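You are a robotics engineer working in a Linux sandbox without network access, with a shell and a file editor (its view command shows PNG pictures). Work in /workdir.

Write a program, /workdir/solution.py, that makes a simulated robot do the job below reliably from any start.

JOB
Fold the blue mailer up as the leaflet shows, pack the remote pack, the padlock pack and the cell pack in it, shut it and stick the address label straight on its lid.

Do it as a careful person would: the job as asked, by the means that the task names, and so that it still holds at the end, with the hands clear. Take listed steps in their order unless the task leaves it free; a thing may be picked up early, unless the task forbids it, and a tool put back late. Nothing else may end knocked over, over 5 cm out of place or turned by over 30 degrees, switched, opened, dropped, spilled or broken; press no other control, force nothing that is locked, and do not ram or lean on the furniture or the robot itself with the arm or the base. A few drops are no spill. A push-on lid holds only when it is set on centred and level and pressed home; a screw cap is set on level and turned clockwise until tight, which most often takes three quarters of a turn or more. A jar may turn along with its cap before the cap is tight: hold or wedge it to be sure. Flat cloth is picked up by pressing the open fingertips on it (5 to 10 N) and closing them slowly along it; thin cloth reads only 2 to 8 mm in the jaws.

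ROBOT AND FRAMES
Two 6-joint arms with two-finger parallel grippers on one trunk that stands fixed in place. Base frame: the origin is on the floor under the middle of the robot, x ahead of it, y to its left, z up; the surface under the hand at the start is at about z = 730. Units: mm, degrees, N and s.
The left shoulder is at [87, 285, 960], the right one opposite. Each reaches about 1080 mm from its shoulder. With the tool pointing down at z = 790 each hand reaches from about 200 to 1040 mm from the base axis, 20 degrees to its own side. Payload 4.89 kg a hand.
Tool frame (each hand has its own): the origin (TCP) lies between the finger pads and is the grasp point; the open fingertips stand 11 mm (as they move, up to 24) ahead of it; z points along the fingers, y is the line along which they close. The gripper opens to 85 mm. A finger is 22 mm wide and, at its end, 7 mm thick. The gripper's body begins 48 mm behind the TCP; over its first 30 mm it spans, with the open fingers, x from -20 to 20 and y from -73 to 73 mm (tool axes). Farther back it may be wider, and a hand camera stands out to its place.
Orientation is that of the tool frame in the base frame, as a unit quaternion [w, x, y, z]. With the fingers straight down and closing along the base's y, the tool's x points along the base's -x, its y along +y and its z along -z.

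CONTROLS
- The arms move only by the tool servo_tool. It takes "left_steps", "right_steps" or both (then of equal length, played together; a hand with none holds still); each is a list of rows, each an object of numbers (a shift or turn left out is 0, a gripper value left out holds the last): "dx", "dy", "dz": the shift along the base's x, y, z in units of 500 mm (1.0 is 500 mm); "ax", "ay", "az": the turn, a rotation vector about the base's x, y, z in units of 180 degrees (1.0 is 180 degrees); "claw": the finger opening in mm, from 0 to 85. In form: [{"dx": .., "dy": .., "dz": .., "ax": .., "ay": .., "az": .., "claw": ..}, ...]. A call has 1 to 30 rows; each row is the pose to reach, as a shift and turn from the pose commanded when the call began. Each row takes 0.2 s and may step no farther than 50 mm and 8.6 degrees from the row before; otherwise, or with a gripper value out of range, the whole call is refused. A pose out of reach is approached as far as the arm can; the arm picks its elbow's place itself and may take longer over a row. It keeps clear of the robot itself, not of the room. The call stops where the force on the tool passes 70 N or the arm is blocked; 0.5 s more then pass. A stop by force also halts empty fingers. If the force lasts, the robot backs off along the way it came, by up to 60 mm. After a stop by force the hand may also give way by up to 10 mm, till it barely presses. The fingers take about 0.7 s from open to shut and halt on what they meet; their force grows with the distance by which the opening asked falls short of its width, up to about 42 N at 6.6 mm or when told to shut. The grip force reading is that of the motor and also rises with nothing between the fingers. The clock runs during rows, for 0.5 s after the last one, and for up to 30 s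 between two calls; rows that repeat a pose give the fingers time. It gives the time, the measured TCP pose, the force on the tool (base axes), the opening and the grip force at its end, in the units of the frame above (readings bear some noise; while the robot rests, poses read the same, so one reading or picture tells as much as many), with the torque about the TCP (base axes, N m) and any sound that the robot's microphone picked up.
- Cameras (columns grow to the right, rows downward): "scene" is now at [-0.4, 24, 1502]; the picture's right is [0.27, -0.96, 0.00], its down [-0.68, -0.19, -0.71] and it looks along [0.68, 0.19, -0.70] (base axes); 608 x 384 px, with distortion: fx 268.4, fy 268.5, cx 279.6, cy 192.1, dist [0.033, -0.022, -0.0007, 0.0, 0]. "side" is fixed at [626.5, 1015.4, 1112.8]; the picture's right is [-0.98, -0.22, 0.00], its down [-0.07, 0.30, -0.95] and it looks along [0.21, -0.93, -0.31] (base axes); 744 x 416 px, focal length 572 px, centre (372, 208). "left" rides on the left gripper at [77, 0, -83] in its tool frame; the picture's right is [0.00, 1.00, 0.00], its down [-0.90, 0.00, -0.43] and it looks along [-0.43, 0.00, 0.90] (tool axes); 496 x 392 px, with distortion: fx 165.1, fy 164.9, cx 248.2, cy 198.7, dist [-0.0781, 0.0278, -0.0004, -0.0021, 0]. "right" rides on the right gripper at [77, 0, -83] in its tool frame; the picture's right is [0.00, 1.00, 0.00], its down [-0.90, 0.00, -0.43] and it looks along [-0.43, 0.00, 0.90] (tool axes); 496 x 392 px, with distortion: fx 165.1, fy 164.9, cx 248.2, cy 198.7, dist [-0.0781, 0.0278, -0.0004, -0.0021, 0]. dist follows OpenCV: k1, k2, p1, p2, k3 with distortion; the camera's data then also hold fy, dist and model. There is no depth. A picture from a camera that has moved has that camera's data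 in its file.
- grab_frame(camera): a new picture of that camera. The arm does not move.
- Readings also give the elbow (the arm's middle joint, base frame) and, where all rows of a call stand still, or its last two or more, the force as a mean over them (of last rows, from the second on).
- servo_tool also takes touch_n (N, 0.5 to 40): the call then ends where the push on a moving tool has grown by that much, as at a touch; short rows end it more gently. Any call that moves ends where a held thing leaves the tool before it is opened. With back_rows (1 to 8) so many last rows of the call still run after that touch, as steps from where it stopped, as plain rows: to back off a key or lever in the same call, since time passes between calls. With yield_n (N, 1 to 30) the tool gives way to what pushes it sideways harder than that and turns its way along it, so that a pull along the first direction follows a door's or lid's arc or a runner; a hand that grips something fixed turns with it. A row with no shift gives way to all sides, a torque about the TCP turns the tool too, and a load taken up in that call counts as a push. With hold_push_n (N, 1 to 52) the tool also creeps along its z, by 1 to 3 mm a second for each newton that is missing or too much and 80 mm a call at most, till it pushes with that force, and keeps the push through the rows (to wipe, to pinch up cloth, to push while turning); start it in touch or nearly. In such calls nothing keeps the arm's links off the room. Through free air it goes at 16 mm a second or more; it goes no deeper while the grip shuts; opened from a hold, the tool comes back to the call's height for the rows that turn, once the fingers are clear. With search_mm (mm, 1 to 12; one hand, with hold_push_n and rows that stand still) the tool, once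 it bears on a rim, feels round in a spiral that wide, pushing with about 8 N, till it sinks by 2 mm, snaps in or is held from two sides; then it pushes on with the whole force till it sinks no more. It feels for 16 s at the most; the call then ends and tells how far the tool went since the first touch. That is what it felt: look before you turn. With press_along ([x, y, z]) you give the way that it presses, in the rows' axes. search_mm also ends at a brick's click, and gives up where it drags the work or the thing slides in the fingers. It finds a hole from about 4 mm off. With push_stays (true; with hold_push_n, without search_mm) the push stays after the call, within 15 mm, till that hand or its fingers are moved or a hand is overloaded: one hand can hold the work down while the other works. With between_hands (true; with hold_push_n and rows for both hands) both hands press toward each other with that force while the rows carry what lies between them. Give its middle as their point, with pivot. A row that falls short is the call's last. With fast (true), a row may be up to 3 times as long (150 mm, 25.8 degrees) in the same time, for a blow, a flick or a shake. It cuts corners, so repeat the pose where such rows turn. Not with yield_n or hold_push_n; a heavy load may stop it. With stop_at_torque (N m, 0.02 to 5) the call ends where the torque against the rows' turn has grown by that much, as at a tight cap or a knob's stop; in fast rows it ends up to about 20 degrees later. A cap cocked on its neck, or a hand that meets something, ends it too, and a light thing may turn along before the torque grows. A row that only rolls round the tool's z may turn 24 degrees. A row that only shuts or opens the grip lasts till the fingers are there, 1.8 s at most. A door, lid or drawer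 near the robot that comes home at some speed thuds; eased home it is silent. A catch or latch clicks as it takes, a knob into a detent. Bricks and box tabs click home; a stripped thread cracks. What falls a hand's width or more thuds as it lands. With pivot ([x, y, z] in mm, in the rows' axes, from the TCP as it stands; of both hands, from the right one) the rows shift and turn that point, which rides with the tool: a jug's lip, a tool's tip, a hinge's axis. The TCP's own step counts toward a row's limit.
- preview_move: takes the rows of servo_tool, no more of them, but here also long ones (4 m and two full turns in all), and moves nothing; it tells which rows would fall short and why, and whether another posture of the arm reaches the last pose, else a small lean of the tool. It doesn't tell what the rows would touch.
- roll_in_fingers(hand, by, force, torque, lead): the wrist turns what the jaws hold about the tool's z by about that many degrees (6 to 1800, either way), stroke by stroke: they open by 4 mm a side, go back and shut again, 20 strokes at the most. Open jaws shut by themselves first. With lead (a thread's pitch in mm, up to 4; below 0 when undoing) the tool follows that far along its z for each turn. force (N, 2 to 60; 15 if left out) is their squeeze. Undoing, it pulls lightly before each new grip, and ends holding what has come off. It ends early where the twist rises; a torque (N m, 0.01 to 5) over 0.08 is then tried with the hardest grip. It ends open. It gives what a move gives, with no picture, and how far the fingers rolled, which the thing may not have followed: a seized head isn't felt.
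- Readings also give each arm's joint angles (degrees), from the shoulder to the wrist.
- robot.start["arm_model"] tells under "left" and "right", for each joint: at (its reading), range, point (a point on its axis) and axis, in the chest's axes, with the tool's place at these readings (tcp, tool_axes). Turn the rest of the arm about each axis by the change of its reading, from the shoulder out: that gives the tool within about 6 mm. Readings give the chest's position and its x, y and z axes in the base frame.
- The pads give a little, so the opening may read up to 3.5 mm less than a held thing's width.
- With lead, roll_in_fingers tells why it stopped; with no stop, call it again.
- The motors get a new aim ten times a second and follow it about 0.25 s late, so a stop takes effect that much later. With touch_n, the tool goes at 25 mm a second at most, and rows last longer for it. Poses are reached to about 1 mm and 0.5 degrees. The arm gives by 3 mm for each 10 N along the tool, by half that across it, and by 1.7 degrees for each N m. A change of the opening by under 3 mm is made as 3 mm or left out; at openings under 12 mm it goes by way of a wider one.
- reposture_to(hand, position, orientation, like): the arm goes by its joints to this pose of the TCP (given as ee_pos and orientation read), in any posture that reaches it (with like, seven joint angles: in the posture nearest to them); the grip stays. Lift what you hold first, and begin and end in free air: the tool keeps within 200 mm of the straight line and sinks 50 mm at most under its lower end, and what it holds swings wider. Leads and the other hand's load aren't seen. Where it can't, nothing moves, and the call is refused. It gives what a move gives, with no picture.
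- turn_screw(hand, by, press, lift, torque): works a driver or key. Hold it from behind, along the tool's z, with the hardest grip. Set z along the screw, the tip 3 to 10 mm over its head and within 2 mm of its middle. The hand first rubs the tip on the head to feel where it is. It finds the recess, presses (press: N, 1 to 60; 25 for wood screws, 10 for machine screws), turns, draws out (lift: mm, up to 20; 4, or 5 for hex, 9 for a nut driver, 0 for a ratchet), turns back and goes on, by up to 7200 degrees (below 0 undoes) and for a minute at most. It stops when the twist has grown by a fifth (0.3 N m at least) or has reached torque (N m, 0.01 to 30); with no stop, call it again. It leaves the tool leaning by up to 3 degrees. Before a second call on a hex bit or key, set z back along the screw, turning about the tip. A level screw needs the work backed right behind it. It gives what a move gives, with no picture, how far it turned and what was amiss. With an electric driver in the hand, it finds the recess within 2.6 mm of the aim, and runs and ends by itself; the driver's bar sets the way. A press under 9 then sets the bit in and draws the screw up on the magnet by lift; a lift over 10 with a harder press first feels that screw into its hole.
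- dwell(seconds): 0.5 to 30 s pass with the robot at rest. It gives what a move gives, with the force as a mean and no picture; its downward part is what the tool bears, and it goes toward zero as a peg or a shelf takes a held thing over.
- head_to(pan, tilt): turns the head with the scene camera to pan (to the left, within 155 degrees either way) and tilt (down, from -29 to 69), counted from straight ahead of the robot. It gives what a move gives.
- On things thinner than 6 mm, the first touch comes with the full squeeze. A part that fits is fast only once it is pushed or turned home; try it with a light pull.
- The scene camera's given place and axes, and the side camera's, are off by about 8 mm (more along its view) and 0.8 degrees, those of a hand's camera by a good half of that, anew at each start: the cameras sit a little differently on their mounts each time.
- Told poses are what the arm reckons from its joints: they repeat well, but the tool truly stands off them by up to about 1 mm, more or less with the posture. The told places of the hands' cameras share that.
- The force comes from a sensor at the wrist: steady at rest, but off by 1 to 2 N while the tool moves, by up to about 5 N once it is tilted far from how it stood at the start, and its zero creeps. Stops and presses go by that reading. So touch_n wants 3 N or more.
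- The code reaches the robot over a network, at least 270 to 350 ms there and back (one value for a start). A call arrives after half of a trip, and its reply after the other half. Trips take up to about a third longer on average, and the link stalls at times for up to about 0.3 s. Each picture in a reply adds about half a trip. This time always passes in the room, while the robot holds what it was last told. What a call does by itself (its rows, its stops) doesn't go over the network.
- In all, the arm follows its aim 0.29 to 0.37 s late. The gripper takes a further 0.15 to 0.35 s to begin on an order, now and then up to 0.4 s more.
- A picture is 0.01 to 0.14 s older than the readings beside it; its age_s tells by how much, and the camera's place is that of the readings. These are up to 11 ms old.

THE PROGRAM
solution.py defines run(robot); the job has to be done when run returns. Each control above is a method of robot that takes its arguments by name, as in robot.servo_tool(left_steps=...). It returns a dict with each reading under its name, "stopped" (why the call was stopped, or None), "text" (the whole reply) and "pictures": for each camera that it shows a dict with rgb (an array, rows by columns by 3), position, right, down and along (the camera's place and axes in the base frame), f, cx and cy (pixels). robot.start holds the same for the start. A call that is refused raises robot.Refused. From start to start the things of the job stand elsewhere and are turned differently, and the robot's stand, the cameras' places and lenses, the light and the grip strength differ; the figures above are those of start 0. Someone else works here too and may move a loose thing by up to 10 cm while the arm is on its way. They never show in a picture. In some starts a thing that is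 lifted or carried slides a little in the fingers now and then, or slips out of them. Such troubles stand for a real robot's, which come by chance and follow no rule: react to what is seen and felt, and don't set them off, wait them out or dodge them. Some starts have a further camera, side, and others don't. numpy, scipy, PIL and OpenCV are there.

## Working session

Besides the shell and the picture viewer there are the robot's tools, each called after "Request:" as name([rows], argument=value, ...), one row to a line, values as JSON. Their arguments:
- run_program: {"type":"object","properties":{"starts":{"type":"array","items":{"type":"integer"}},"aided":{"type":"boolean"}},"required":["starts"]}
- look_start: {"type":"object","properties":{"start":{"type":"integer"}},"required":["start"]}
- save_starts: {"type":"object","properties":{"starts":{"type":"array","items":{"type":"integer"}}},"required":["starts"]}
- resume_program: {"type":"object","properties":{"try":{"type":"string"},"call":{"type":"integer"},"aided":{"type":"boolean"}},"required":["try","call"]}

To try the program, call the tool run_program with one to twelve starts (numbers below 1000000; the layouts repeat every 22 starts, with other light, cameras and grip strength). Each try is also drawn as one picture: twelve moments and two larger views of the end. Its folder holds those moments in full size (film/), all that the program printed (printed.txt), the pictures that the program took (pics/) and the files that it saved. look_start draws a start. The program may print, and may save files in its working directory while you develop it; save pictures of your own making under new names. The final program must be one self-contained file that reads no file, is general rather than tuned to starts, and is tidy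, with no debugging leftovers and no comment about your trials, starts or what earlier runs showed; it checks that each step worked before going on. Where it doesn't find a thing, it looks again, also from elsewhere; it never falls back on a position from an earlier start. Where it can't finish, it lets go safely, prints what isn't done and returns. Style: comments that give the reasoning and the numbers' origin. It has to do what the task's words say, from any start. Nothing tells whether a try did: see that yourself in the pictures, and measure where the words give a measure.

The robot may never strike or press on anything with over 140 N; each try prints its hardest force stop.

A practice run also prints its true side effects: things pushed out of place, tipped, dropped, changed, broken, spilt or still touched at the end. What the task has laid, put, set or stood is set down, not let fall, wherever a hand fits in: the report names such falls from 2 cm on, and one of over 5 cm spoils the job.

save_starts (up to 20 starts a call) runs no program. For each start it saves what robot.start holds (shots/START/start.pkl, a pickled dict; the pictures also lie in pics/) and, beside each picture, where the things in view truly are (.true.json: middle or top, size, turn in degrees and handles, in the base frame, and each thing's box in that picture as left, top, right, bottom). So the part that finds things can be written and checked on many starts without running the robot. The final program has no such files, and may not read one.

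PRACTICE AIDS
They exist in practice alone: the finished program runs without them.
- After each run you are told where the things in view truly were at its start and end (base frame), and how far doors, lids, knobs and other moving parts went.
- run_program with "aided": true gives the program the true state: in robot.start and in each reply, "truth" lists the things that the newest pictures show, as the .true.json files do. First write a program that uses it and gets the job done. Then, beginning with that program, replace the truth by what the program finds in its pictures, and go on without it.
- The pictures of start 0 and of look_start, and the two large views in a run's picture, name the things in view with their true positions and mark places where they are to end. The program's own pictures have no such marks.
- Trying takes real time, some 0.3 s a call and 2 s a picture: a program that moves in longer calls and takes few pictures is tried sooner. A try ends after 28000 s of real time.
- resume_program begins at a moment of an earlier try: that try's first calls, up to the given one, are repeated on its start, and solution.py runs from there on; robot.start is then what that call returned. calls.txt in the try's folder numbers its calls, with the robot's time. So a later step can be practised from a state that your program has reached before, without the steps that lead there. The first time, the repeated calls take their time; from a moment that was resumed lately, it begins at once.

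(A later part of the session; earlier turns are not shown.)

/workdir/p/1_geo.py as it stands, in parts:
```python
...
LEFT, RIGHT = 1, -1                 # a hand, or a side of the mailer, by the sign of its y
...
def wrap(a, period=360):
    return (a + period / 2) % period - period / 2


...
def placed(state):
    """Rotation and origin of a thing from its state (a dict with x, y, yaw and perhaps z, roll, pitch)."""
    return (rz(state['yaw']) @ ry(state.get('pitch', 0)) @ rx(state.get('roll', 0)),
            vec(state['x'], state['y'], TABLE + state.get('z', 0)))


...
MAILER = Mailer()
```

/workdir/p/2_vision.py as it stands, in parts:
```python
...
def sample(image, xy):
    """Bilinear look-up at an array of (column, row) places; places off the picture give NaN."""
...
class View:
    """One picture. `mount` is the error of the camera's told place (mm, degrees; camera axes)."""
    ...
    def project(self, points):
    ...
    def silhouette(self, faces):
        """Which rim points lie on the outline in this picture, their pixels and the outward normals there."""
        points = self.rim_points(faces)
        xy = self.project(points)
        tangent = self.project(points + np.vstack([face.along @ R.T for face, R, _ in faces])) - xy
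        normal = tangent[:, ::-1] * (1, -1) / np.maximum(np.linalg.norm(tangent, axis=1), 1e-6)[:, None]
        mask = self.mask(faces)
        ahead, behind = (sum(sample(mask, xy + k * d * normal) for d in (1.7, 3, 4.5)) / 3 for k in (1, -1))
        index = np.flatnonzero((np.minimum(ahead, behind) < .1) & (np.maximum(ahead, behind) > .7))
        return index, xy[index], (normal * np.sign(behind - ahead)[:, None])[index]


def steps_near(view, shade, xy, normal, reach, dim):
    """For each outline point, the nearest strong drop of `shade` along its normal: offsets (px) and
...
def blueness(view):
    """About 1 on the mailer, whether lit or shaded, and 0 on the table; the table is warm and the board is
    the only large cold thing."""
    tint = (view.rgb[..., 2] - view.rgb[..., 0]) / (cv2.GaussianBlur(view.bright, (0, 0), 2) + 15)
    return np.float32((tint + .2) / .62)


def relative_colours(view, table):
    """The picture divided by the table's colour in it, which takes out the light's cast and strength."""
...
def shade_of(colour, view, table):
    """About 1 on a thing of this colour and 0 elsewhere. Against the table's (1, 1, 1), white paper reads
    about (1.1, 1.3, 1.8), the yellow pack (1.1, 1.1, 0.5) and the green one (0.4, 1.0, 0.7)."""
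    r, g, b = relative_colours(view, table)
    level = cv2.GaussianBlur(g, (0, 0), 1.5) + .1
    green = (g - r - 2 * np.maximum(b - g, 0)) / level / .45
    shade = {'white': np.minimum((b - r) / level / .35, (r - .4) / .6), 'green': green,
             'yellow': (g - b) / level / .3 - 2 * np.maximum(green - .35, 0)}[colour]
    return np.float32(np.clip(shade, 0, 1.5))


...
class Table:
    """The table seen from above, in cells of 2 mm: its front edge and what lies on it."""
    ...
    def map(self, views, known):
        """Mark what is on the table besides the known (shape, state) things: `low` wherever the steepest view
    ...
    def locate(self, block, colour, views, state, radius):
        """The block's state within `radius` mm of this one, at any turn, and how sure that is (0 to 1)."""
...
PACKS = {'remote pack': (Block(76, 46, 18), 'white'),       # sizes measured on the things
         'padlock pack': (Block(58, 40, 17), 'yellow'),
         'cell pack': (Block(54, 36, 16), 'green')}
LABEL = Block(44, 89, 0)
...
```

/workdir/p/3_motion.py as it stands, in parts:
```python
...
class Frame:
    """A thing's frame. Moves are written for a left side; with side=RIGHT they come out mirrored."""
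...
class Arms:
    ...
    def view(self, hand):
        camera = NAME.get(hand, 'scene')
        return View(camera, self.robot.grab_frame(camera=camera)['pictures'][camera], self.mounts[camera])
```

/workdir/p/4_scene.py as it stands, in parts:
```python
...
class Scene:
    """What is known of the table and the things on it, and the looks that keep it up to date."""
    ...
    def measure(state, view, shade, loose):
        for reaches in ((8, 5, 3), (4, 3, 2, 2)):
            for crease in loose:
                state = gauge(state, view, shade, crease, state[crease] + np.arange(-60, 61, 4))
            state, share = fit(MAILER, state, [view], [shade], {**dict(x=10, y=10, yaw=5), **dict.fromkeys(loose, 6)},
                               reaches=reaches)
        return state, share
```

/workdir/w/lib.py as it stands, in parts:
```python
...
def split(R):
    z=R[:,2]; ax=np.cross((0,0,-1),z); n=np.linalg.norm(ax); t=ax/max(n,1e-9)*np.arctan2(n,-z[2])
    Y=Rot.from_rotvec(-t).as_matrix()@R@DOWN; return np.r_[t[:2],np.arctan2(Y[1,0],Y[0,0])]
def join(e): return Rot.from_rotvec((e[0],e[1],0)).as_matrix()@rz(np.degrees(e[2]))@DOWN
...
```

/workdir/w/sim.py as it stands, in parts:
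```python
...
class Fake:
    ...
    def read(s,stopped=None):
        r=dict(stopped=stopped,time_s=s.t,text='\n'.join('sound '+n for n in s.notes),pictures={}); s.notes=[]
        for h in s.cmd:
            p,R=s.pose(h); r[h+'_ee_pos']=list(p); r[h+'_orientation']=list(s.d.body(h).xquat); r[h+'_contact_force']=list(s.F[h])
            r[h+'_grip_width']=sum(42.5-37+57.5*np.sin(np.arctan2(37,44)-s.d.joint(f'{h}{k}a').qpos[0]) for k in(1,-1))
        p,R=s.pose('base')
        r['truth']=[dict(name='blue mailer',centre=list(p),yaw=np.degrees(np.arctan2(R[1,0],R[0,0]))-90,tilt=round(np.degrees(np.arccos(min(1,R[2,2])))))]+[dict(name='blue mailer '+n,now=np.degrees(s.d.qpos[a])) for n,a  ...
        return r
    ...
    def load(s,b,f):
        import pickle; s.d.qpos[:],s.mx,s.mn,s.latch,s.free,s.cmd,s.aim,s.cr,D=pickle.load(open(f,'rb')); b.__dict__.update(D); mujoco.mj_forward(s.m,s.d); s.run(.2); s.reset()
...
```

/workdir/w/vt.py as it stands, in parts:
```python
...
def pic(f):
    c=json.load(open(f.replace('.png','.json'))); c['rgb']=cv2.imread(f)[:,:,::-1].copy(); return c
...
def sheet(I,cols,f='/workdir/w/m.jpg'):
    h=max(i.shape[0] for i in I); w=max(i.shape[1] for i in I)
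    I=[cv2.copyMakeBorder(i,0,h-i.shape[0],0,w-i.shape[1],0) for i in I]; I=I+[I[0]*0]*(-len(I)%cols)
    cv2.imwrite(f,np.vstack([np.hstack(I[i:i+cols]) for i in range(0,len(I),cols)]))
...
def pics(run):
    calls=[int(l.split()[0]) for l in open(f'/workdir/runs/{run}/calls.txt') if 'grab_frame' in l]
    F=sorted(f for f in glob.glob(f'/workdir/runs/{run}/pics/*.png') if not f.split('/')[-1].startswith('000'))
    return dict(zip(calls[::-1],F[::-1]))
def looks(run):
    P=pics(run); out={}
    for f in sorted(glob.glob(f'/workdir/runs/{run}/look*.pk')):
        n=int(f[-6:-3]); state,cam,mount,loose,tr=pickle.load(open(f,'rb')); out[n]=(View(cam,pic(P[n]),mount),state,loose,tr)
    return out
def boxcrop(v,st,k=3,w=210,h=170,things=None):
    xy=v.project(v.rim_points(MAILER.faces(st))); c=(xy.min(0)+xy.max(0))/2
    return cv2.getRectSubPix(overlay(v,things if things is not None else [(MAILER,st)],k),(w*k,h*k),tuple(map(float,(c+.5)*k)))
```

View /workdir/w/m.jpg

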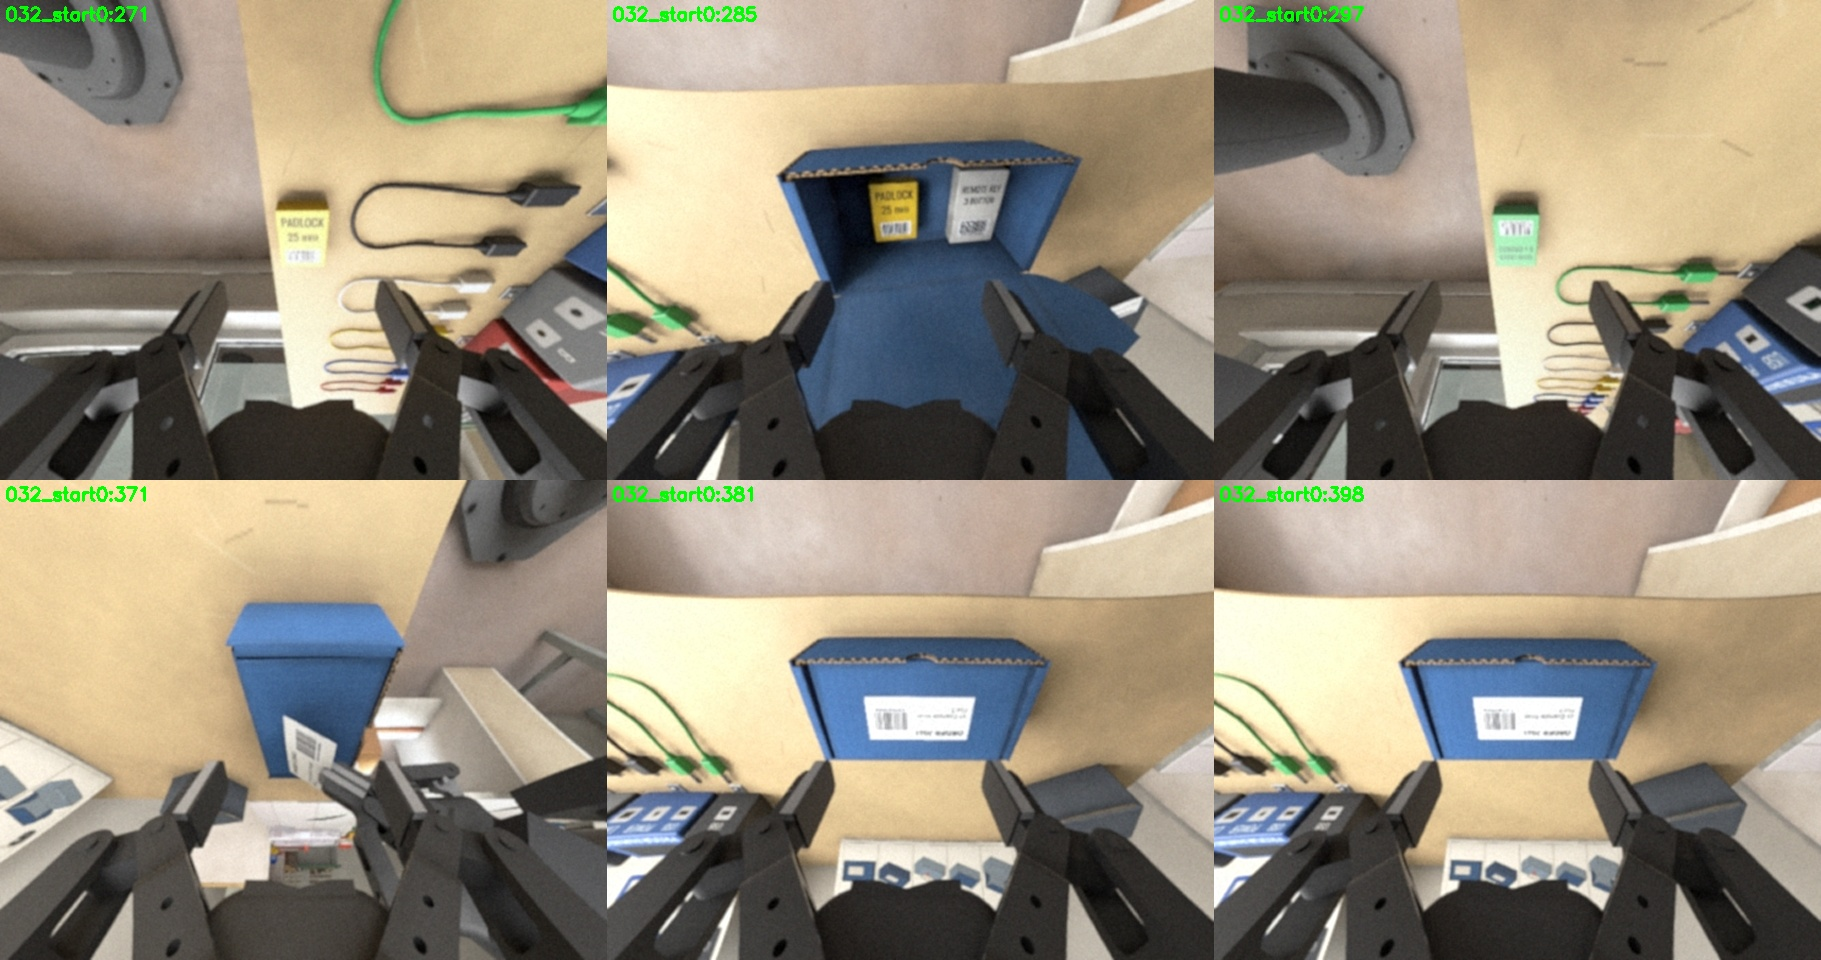

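```bash
cd /workdir; cat >> w/vt.py <<'E'
def table_of(run):
    D,n,T,A=pickle.load(open(f'/workdir/runs/{run}/state1.pk','rb')); t=D[0]['table']; tb=Table.__new__(Table); tb.__dict__.update(t); tb.frame=Frame(t['frame']); return tb
def sees(run):
    P=pics(run); out={}
    for f in sorted(glob.glob(f'/workdir/runs/{run}/see*.pk')):
        n=int(f[-6:-3]); name,state,cam,mount,radius,tr=pickle.load(open(f,'rb')); out[n]=(name,View(cam,pic(P[n]),mount),state,radius,tr)
    return out
E
cat > w/v7.py <<'E'
exec(open('/workdir/w/vt.py').read())
r='032_start0'; tb=table_of(r); S=sees(r); I=[]
for n in (271,285,297,45):
    name,v,st,rad,tr=S[n]; c=v.project(placed(st)[1]+(0,0,8)); R,G,B=relative_colours(v,tb)
    cr=lambda im: cv2.resize(cv2.getRectSubPix(np.float32(im),(90,90),tuple(map(float,c))),None,fx=3,fy=3,interpolation=cv2.INTER_NEAREST)
    g=lambda im: cv2.cvtColor(np.uint8(np.clip(cr(im)*200,0,255)),cv2.COLOR_GRAY2BGR)
    I+=[np.uint8(cr(v.rgb[...,::-1].copy())),g(shade_of(PACKS[name][1],v,tb)),g(shade_of('white',v,tb)),g((G-R)*4+.3),g((G-B)*2+.3)]
    if n==271:
        for dy in range(-24,34,6): print(dy,v.rgb[int(c[1])+dy,int(c[0])-15],v.rgb[int(c[1])+dy,int(c[0])+27])
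sheet(I,5)
E
python w/v7.py
```

```text
-24 [124.  93.  24.] [205. 178. 140.]
-18 [251. 254. 169.] [203. 179. 141.]
-12 [203. 192. 144.] [209. 181. 142.]
-6 [253. 253. 177.] [208. 188. 148.]
0 [252. 255. 182.] [215. 193. 155.]
6 [251. 255. 186.] [218. 195. 154.]
12 [251. 253. 197.] [235. 213. 173.]
18 [251. 253. 198.] [243. 225. 185.]
24 [255. 255. 206.] [248. 230. 193.]
30 [251. 243. 209.] [248. 232. 194.]
```

View /workdir/w/m.jpg

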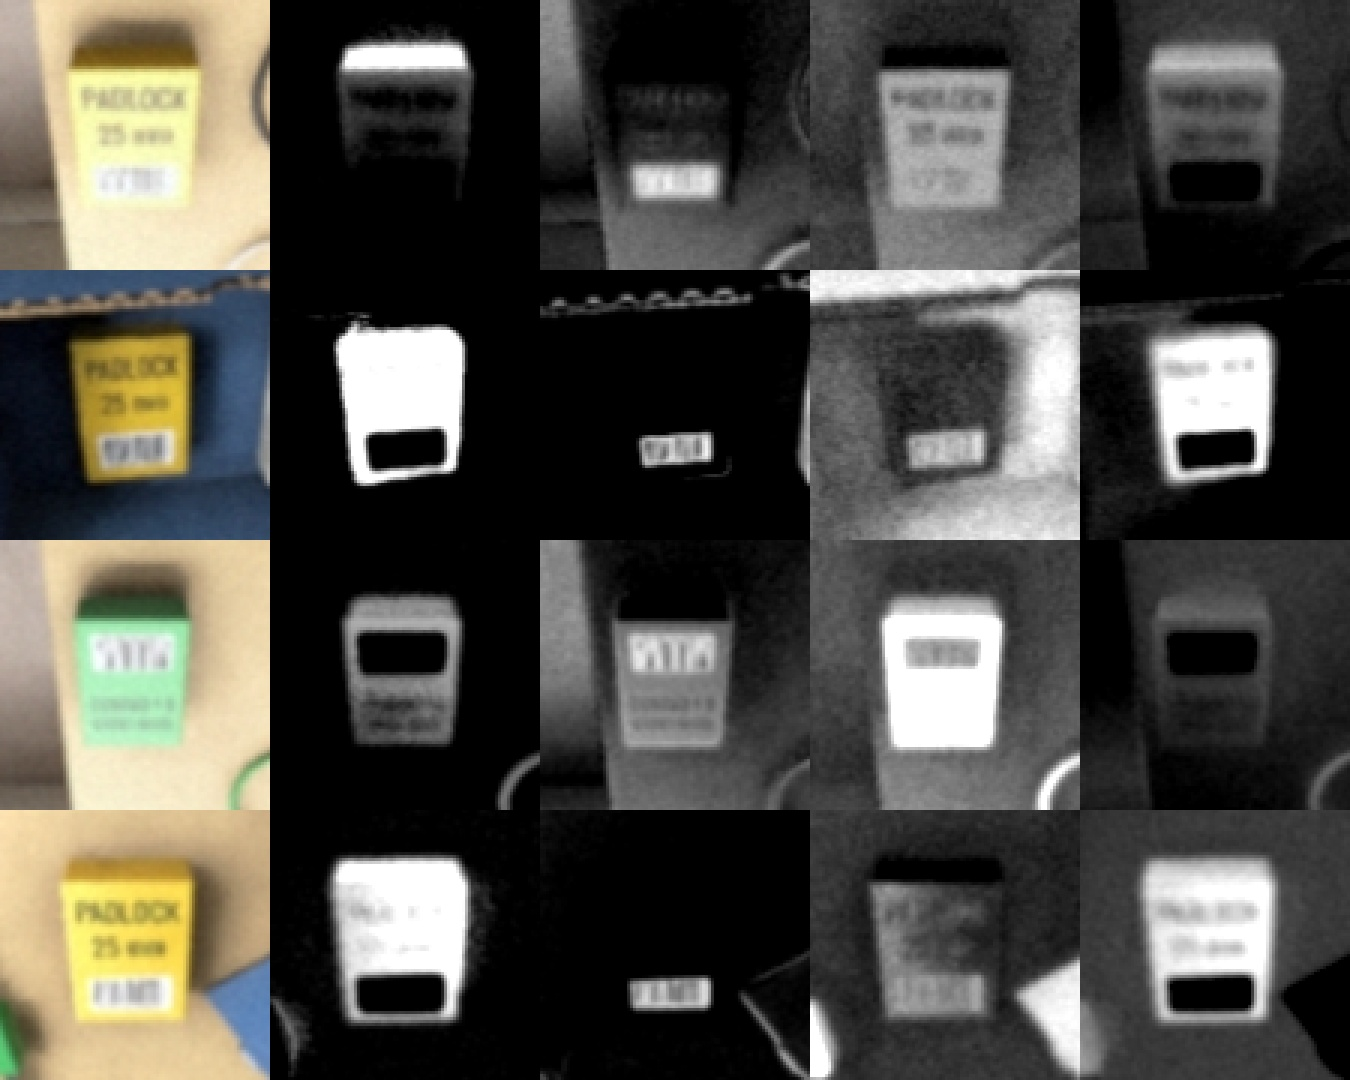

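```bash
cd /workdir; python - <<'E'
import re
s=open('p/2_vision.py').read()
s=s.replace("""        index = np.flatnonzero((np.minimum(ahead, behind) < .1) & (np.maximum(ahead, behind) > .7))
""","""        index = np.flatnonzero((np.minimum(ahead, behind) < .1) & (np.maximum(ahead, behind) > .7))
        # Rims that show one behind the other are one edge: keep the outermost point in each 3 px square.
        index = index[np.argsort(-np.abs(ahead - behind)[index] + sample(mask, xy[index]), kind='stable')]
        index = np.sort(index[np.unique(xy[index] // 3, axis=0, return_index=True)[1]])
""")
s=s.replace("""    shade = {'white': np.minimum((b - r) / level / .35, (r - .4) / .6), 'green': green,
             'yellow': (g - b) / level / .3 - 2 * np.maximum(green - .35, 0)}[colour]
""","""    # In glare the yellow pack burns out in red and green alike, which the redder table does not.
    red8, green8, blue8 = cv2.split(view.rgb)
    burnt = np.clip(np.minimum.reduce([(red8 - 230) / 10, (green8 - red8 + 17) / 14, (green8 - blue8 - 15) / 20]), 0, 1)
    shade = {'white': np.minimum((b - r) / level / .35, (r - .4) / .6), 'green': green,
             'yellow': np.maximum((g - b) / level / .3 - 2 * np.maximum(green - .35, 0), burnt)}[colour]
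""")
open('p/2_vision.py','w').write(s)
E
cat > w/v8.py <<'E'
exec(open('/workdir/w/vt.py').read())
for r in sys.argv[1:]:
    tb=table_of(r)
    for n,(name,v,st,rad,tr) in sees(r).items():
        g,sure=tb.locate(*(PACKS.get(name) or (LABEL,'white')),[v],st,rad); print(n,name[:3],'%.2f (%.1f,%.1f,%.1f)'%(sure,g['x']-tr['x'],g['y']-tr['y'],wrap(g['yaw']-tr['yaw'],180)),end=' | ')
    print()
    for n,(v,st,loose,tr) in looks(r).items():
        if n>=240: st={**st,'back':90,'front':89.5}
        if st.get('lid',0)>80: loose=(); st['lid']=91
        t=time.time(); g,sh=Scene.measure(st,v,blueness(v),loose)
        o=f"{n} {sh:.2f} ({g['x']-tr['x']:.1f},{g['y']-tr['y']:.1f},{g['yaw']-tr['yaw']:.1f})"+''.join(f" {k if isinstance(k,str) else k[0]}={g[k]:.0f}/{tr.get(k,-99):.0f}" for k in loose)
        bad=[Scene.measure({**st,'x':st['x']+a,'y':st['y']+b},v,blueness(v),())[1] for a,b in((0,40),(0,-40),(30,0),(0,90))]
        print(o,np.array(bad))
E
python w/v8.py 032_start0
```

```text
29 rem 1.00 (-1.1,0.2,-0.5) | 45 pad 0.86 (0.8,0.9,-0.1) | 67 cel 1.00 (1.4,1.6,-0.1) | 245 rem 0.94 (0.0,0.9,-0.3) | 259 rem 0.75 (-0.1,-0.0,-0.2) | 265 rem 0.73 (-0.9,0.2,-0.1) | 271 pad 0.78 (-0.3,1.1,-0.5) | 285 pad 0.50 (-4.5,-0.9,-1.2) | 291 pad 0.62 (-1.7,1.5,-1.3) | 297 cel 0.76 (0.1,2.8,-0.2) | 311 cel 0.86 (-2.5,0.2,-1.6) | 362 add 1.00 (0.5,0.6,-0.1) | 
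83 0.95 (0.3,0.5,-0.4) [0.95 0.92 0.95 0.17]
93 0.99 (-0.2,-0.0,-0.8) [0.99 0.08 0.99 0.09]
102 0.97 (-0.7,0.7,-0.5) [0.97 0.97 0.97 0.09]
111 0.97 (-0.0,0.4,-0.3) [0.97 0.97 0.97 0.1 ]
120 0.96 (0.2,0.6,-0.5) [0.96 0.96 0.96 0.1 ]
132 0.82 (-0.6,0.3,0.2) back=39/41 lid=2/5 [0.13 0.82 0.82 0.03]
145 0.89 (-1.4,0.3,-0.2) back=80/83 lid=5/1 [0.71 0.2  0.18 0.03]
151 0.92 (-0.5,-0.0,-0.0) front=48/48 back=76/78 [0.11 0.2  0.4  0.06]
156 0.63 (-0.7,0.8,-0.1) back=74/77 [0.26 0.17 0.12 0.11]
164 0.69 (-0.8,0.7,-0.2) back=68/71 [0.15 0.29 0.34 0.11]
171 0.65 (0.2,1.3,-0.2) back=68/71 outer=40/84 [0.13 0.23 0.31 0.1 ]
202 0.65 (0.2,1.4,0.1) back=87/90 outer=89/90 [0.2  0.17 0.39 0.12]
208 0.68 (0.5,0.5,-0.1) front=93/90 back=88/90 [0.24 0.52 0.27 0.14]
216 0.70 (-1.0,1.2,-0.4) front=85/89 back=87/90 [0.62 0.23 0.25 0.17]
238 0.70 (-1.1,-0.9,-0.8) back=86/90 outer=102/90 [0.14 0.15 0.29 0.08]
242 0.70 (1.6,0.2,-0.9) lid=-1/-1 [0.31 0.25 0.44 0.04]
252 0.66 (0.6,-0.6,-0.8) lid=-1/-1 [0.19 0.26 0.47 0.  ]
268 0.64 (0.5,0.4,-0.5) lid=-1/-1 [0.32 0.3  0.44 0.08]
278 0.66 (0.8,-0.4,-0.4) lid=-1/-1 [0.19 0.27 0.43 0.09]
294 0.66 (0.9,0.2,-1.3) lid=-1/-1 [0.21 0.22 0.44 0.08]
304 0.71 (2.0,-0.3,-1.0) lid=-0/-1 [0.18 0.27 0.43 0.08]
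314 0.71 (0.2,0.4,-1.2) lid=-1/-1 [0.36 0.2  0.51 0.15]
325 0.58 (0.9,-1.4,-0.5) lid=-15/-20 tuck=63/75 [0.1  0.11 0.23 0.07]
332 0.66 (1.4,-1.6,-0.2) lid=-15/-22 wing=86/88 [0.21 0.14 0.27 0.1 ]
343 0.51 (0.8,1.2,-0.2) lid=-23/-23 wing=86/84 [0.5  0.14 0.17 0.  ]
347 0.63 (1.0,-1.5,-0.7) lid=-20/-23 tuck=74/75 [0.57 0.25 0.25 0.16]
357 0.54 (-0.4,-1.4,-1.2) [0.3  0.21 0.13 0.23]
368 0.52 (-0.5,0.3,0.4) [0.21 0.25 0.48 0.24]
400 0.54 (-0.8,1.4,0.7) [0.23 0.27 0.47 0.17]
```

```bash
cd /workdir; cat > w/v4.py <<'E'
exec(open('/workdir/w/vt.py').read())
I=[]; C={}
for a in sys.argv[1:]:
    r,n=a.split(':'); n=int(n); L=C.setdefault(r,None) or looks(r); C[r]=L
    v,st,loose,tr=L[n]
    if ('outer',LEFT) in st: st={**st,'back':90,'front':89.5}
    t={**st,**{k:x for k,x in tr.items() if k in loose or k in 'x y yaw'.split()}}
    g,sh=Scene.measure(st,v,blueness(v),loose)
    im=boxcrop(v,t,3,200,150); cv2.putText(im,a+' true',(5,20),0,.7,(0,255,0),2); I.append(im)
    rgb=v.rgb; v.rgb=np.repeat(np.clip(blueness(v),0,1)[...,None]*255,3,2); I.append(boxcrop(v,t,3,200,150,[(MAILER,g)])); v.rgb=rgb
sheet(I,2 if len(I)<5 else 4)
E
python w/v4.py 032_start0:332 032_start0:357
```

```text
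(no output)
```

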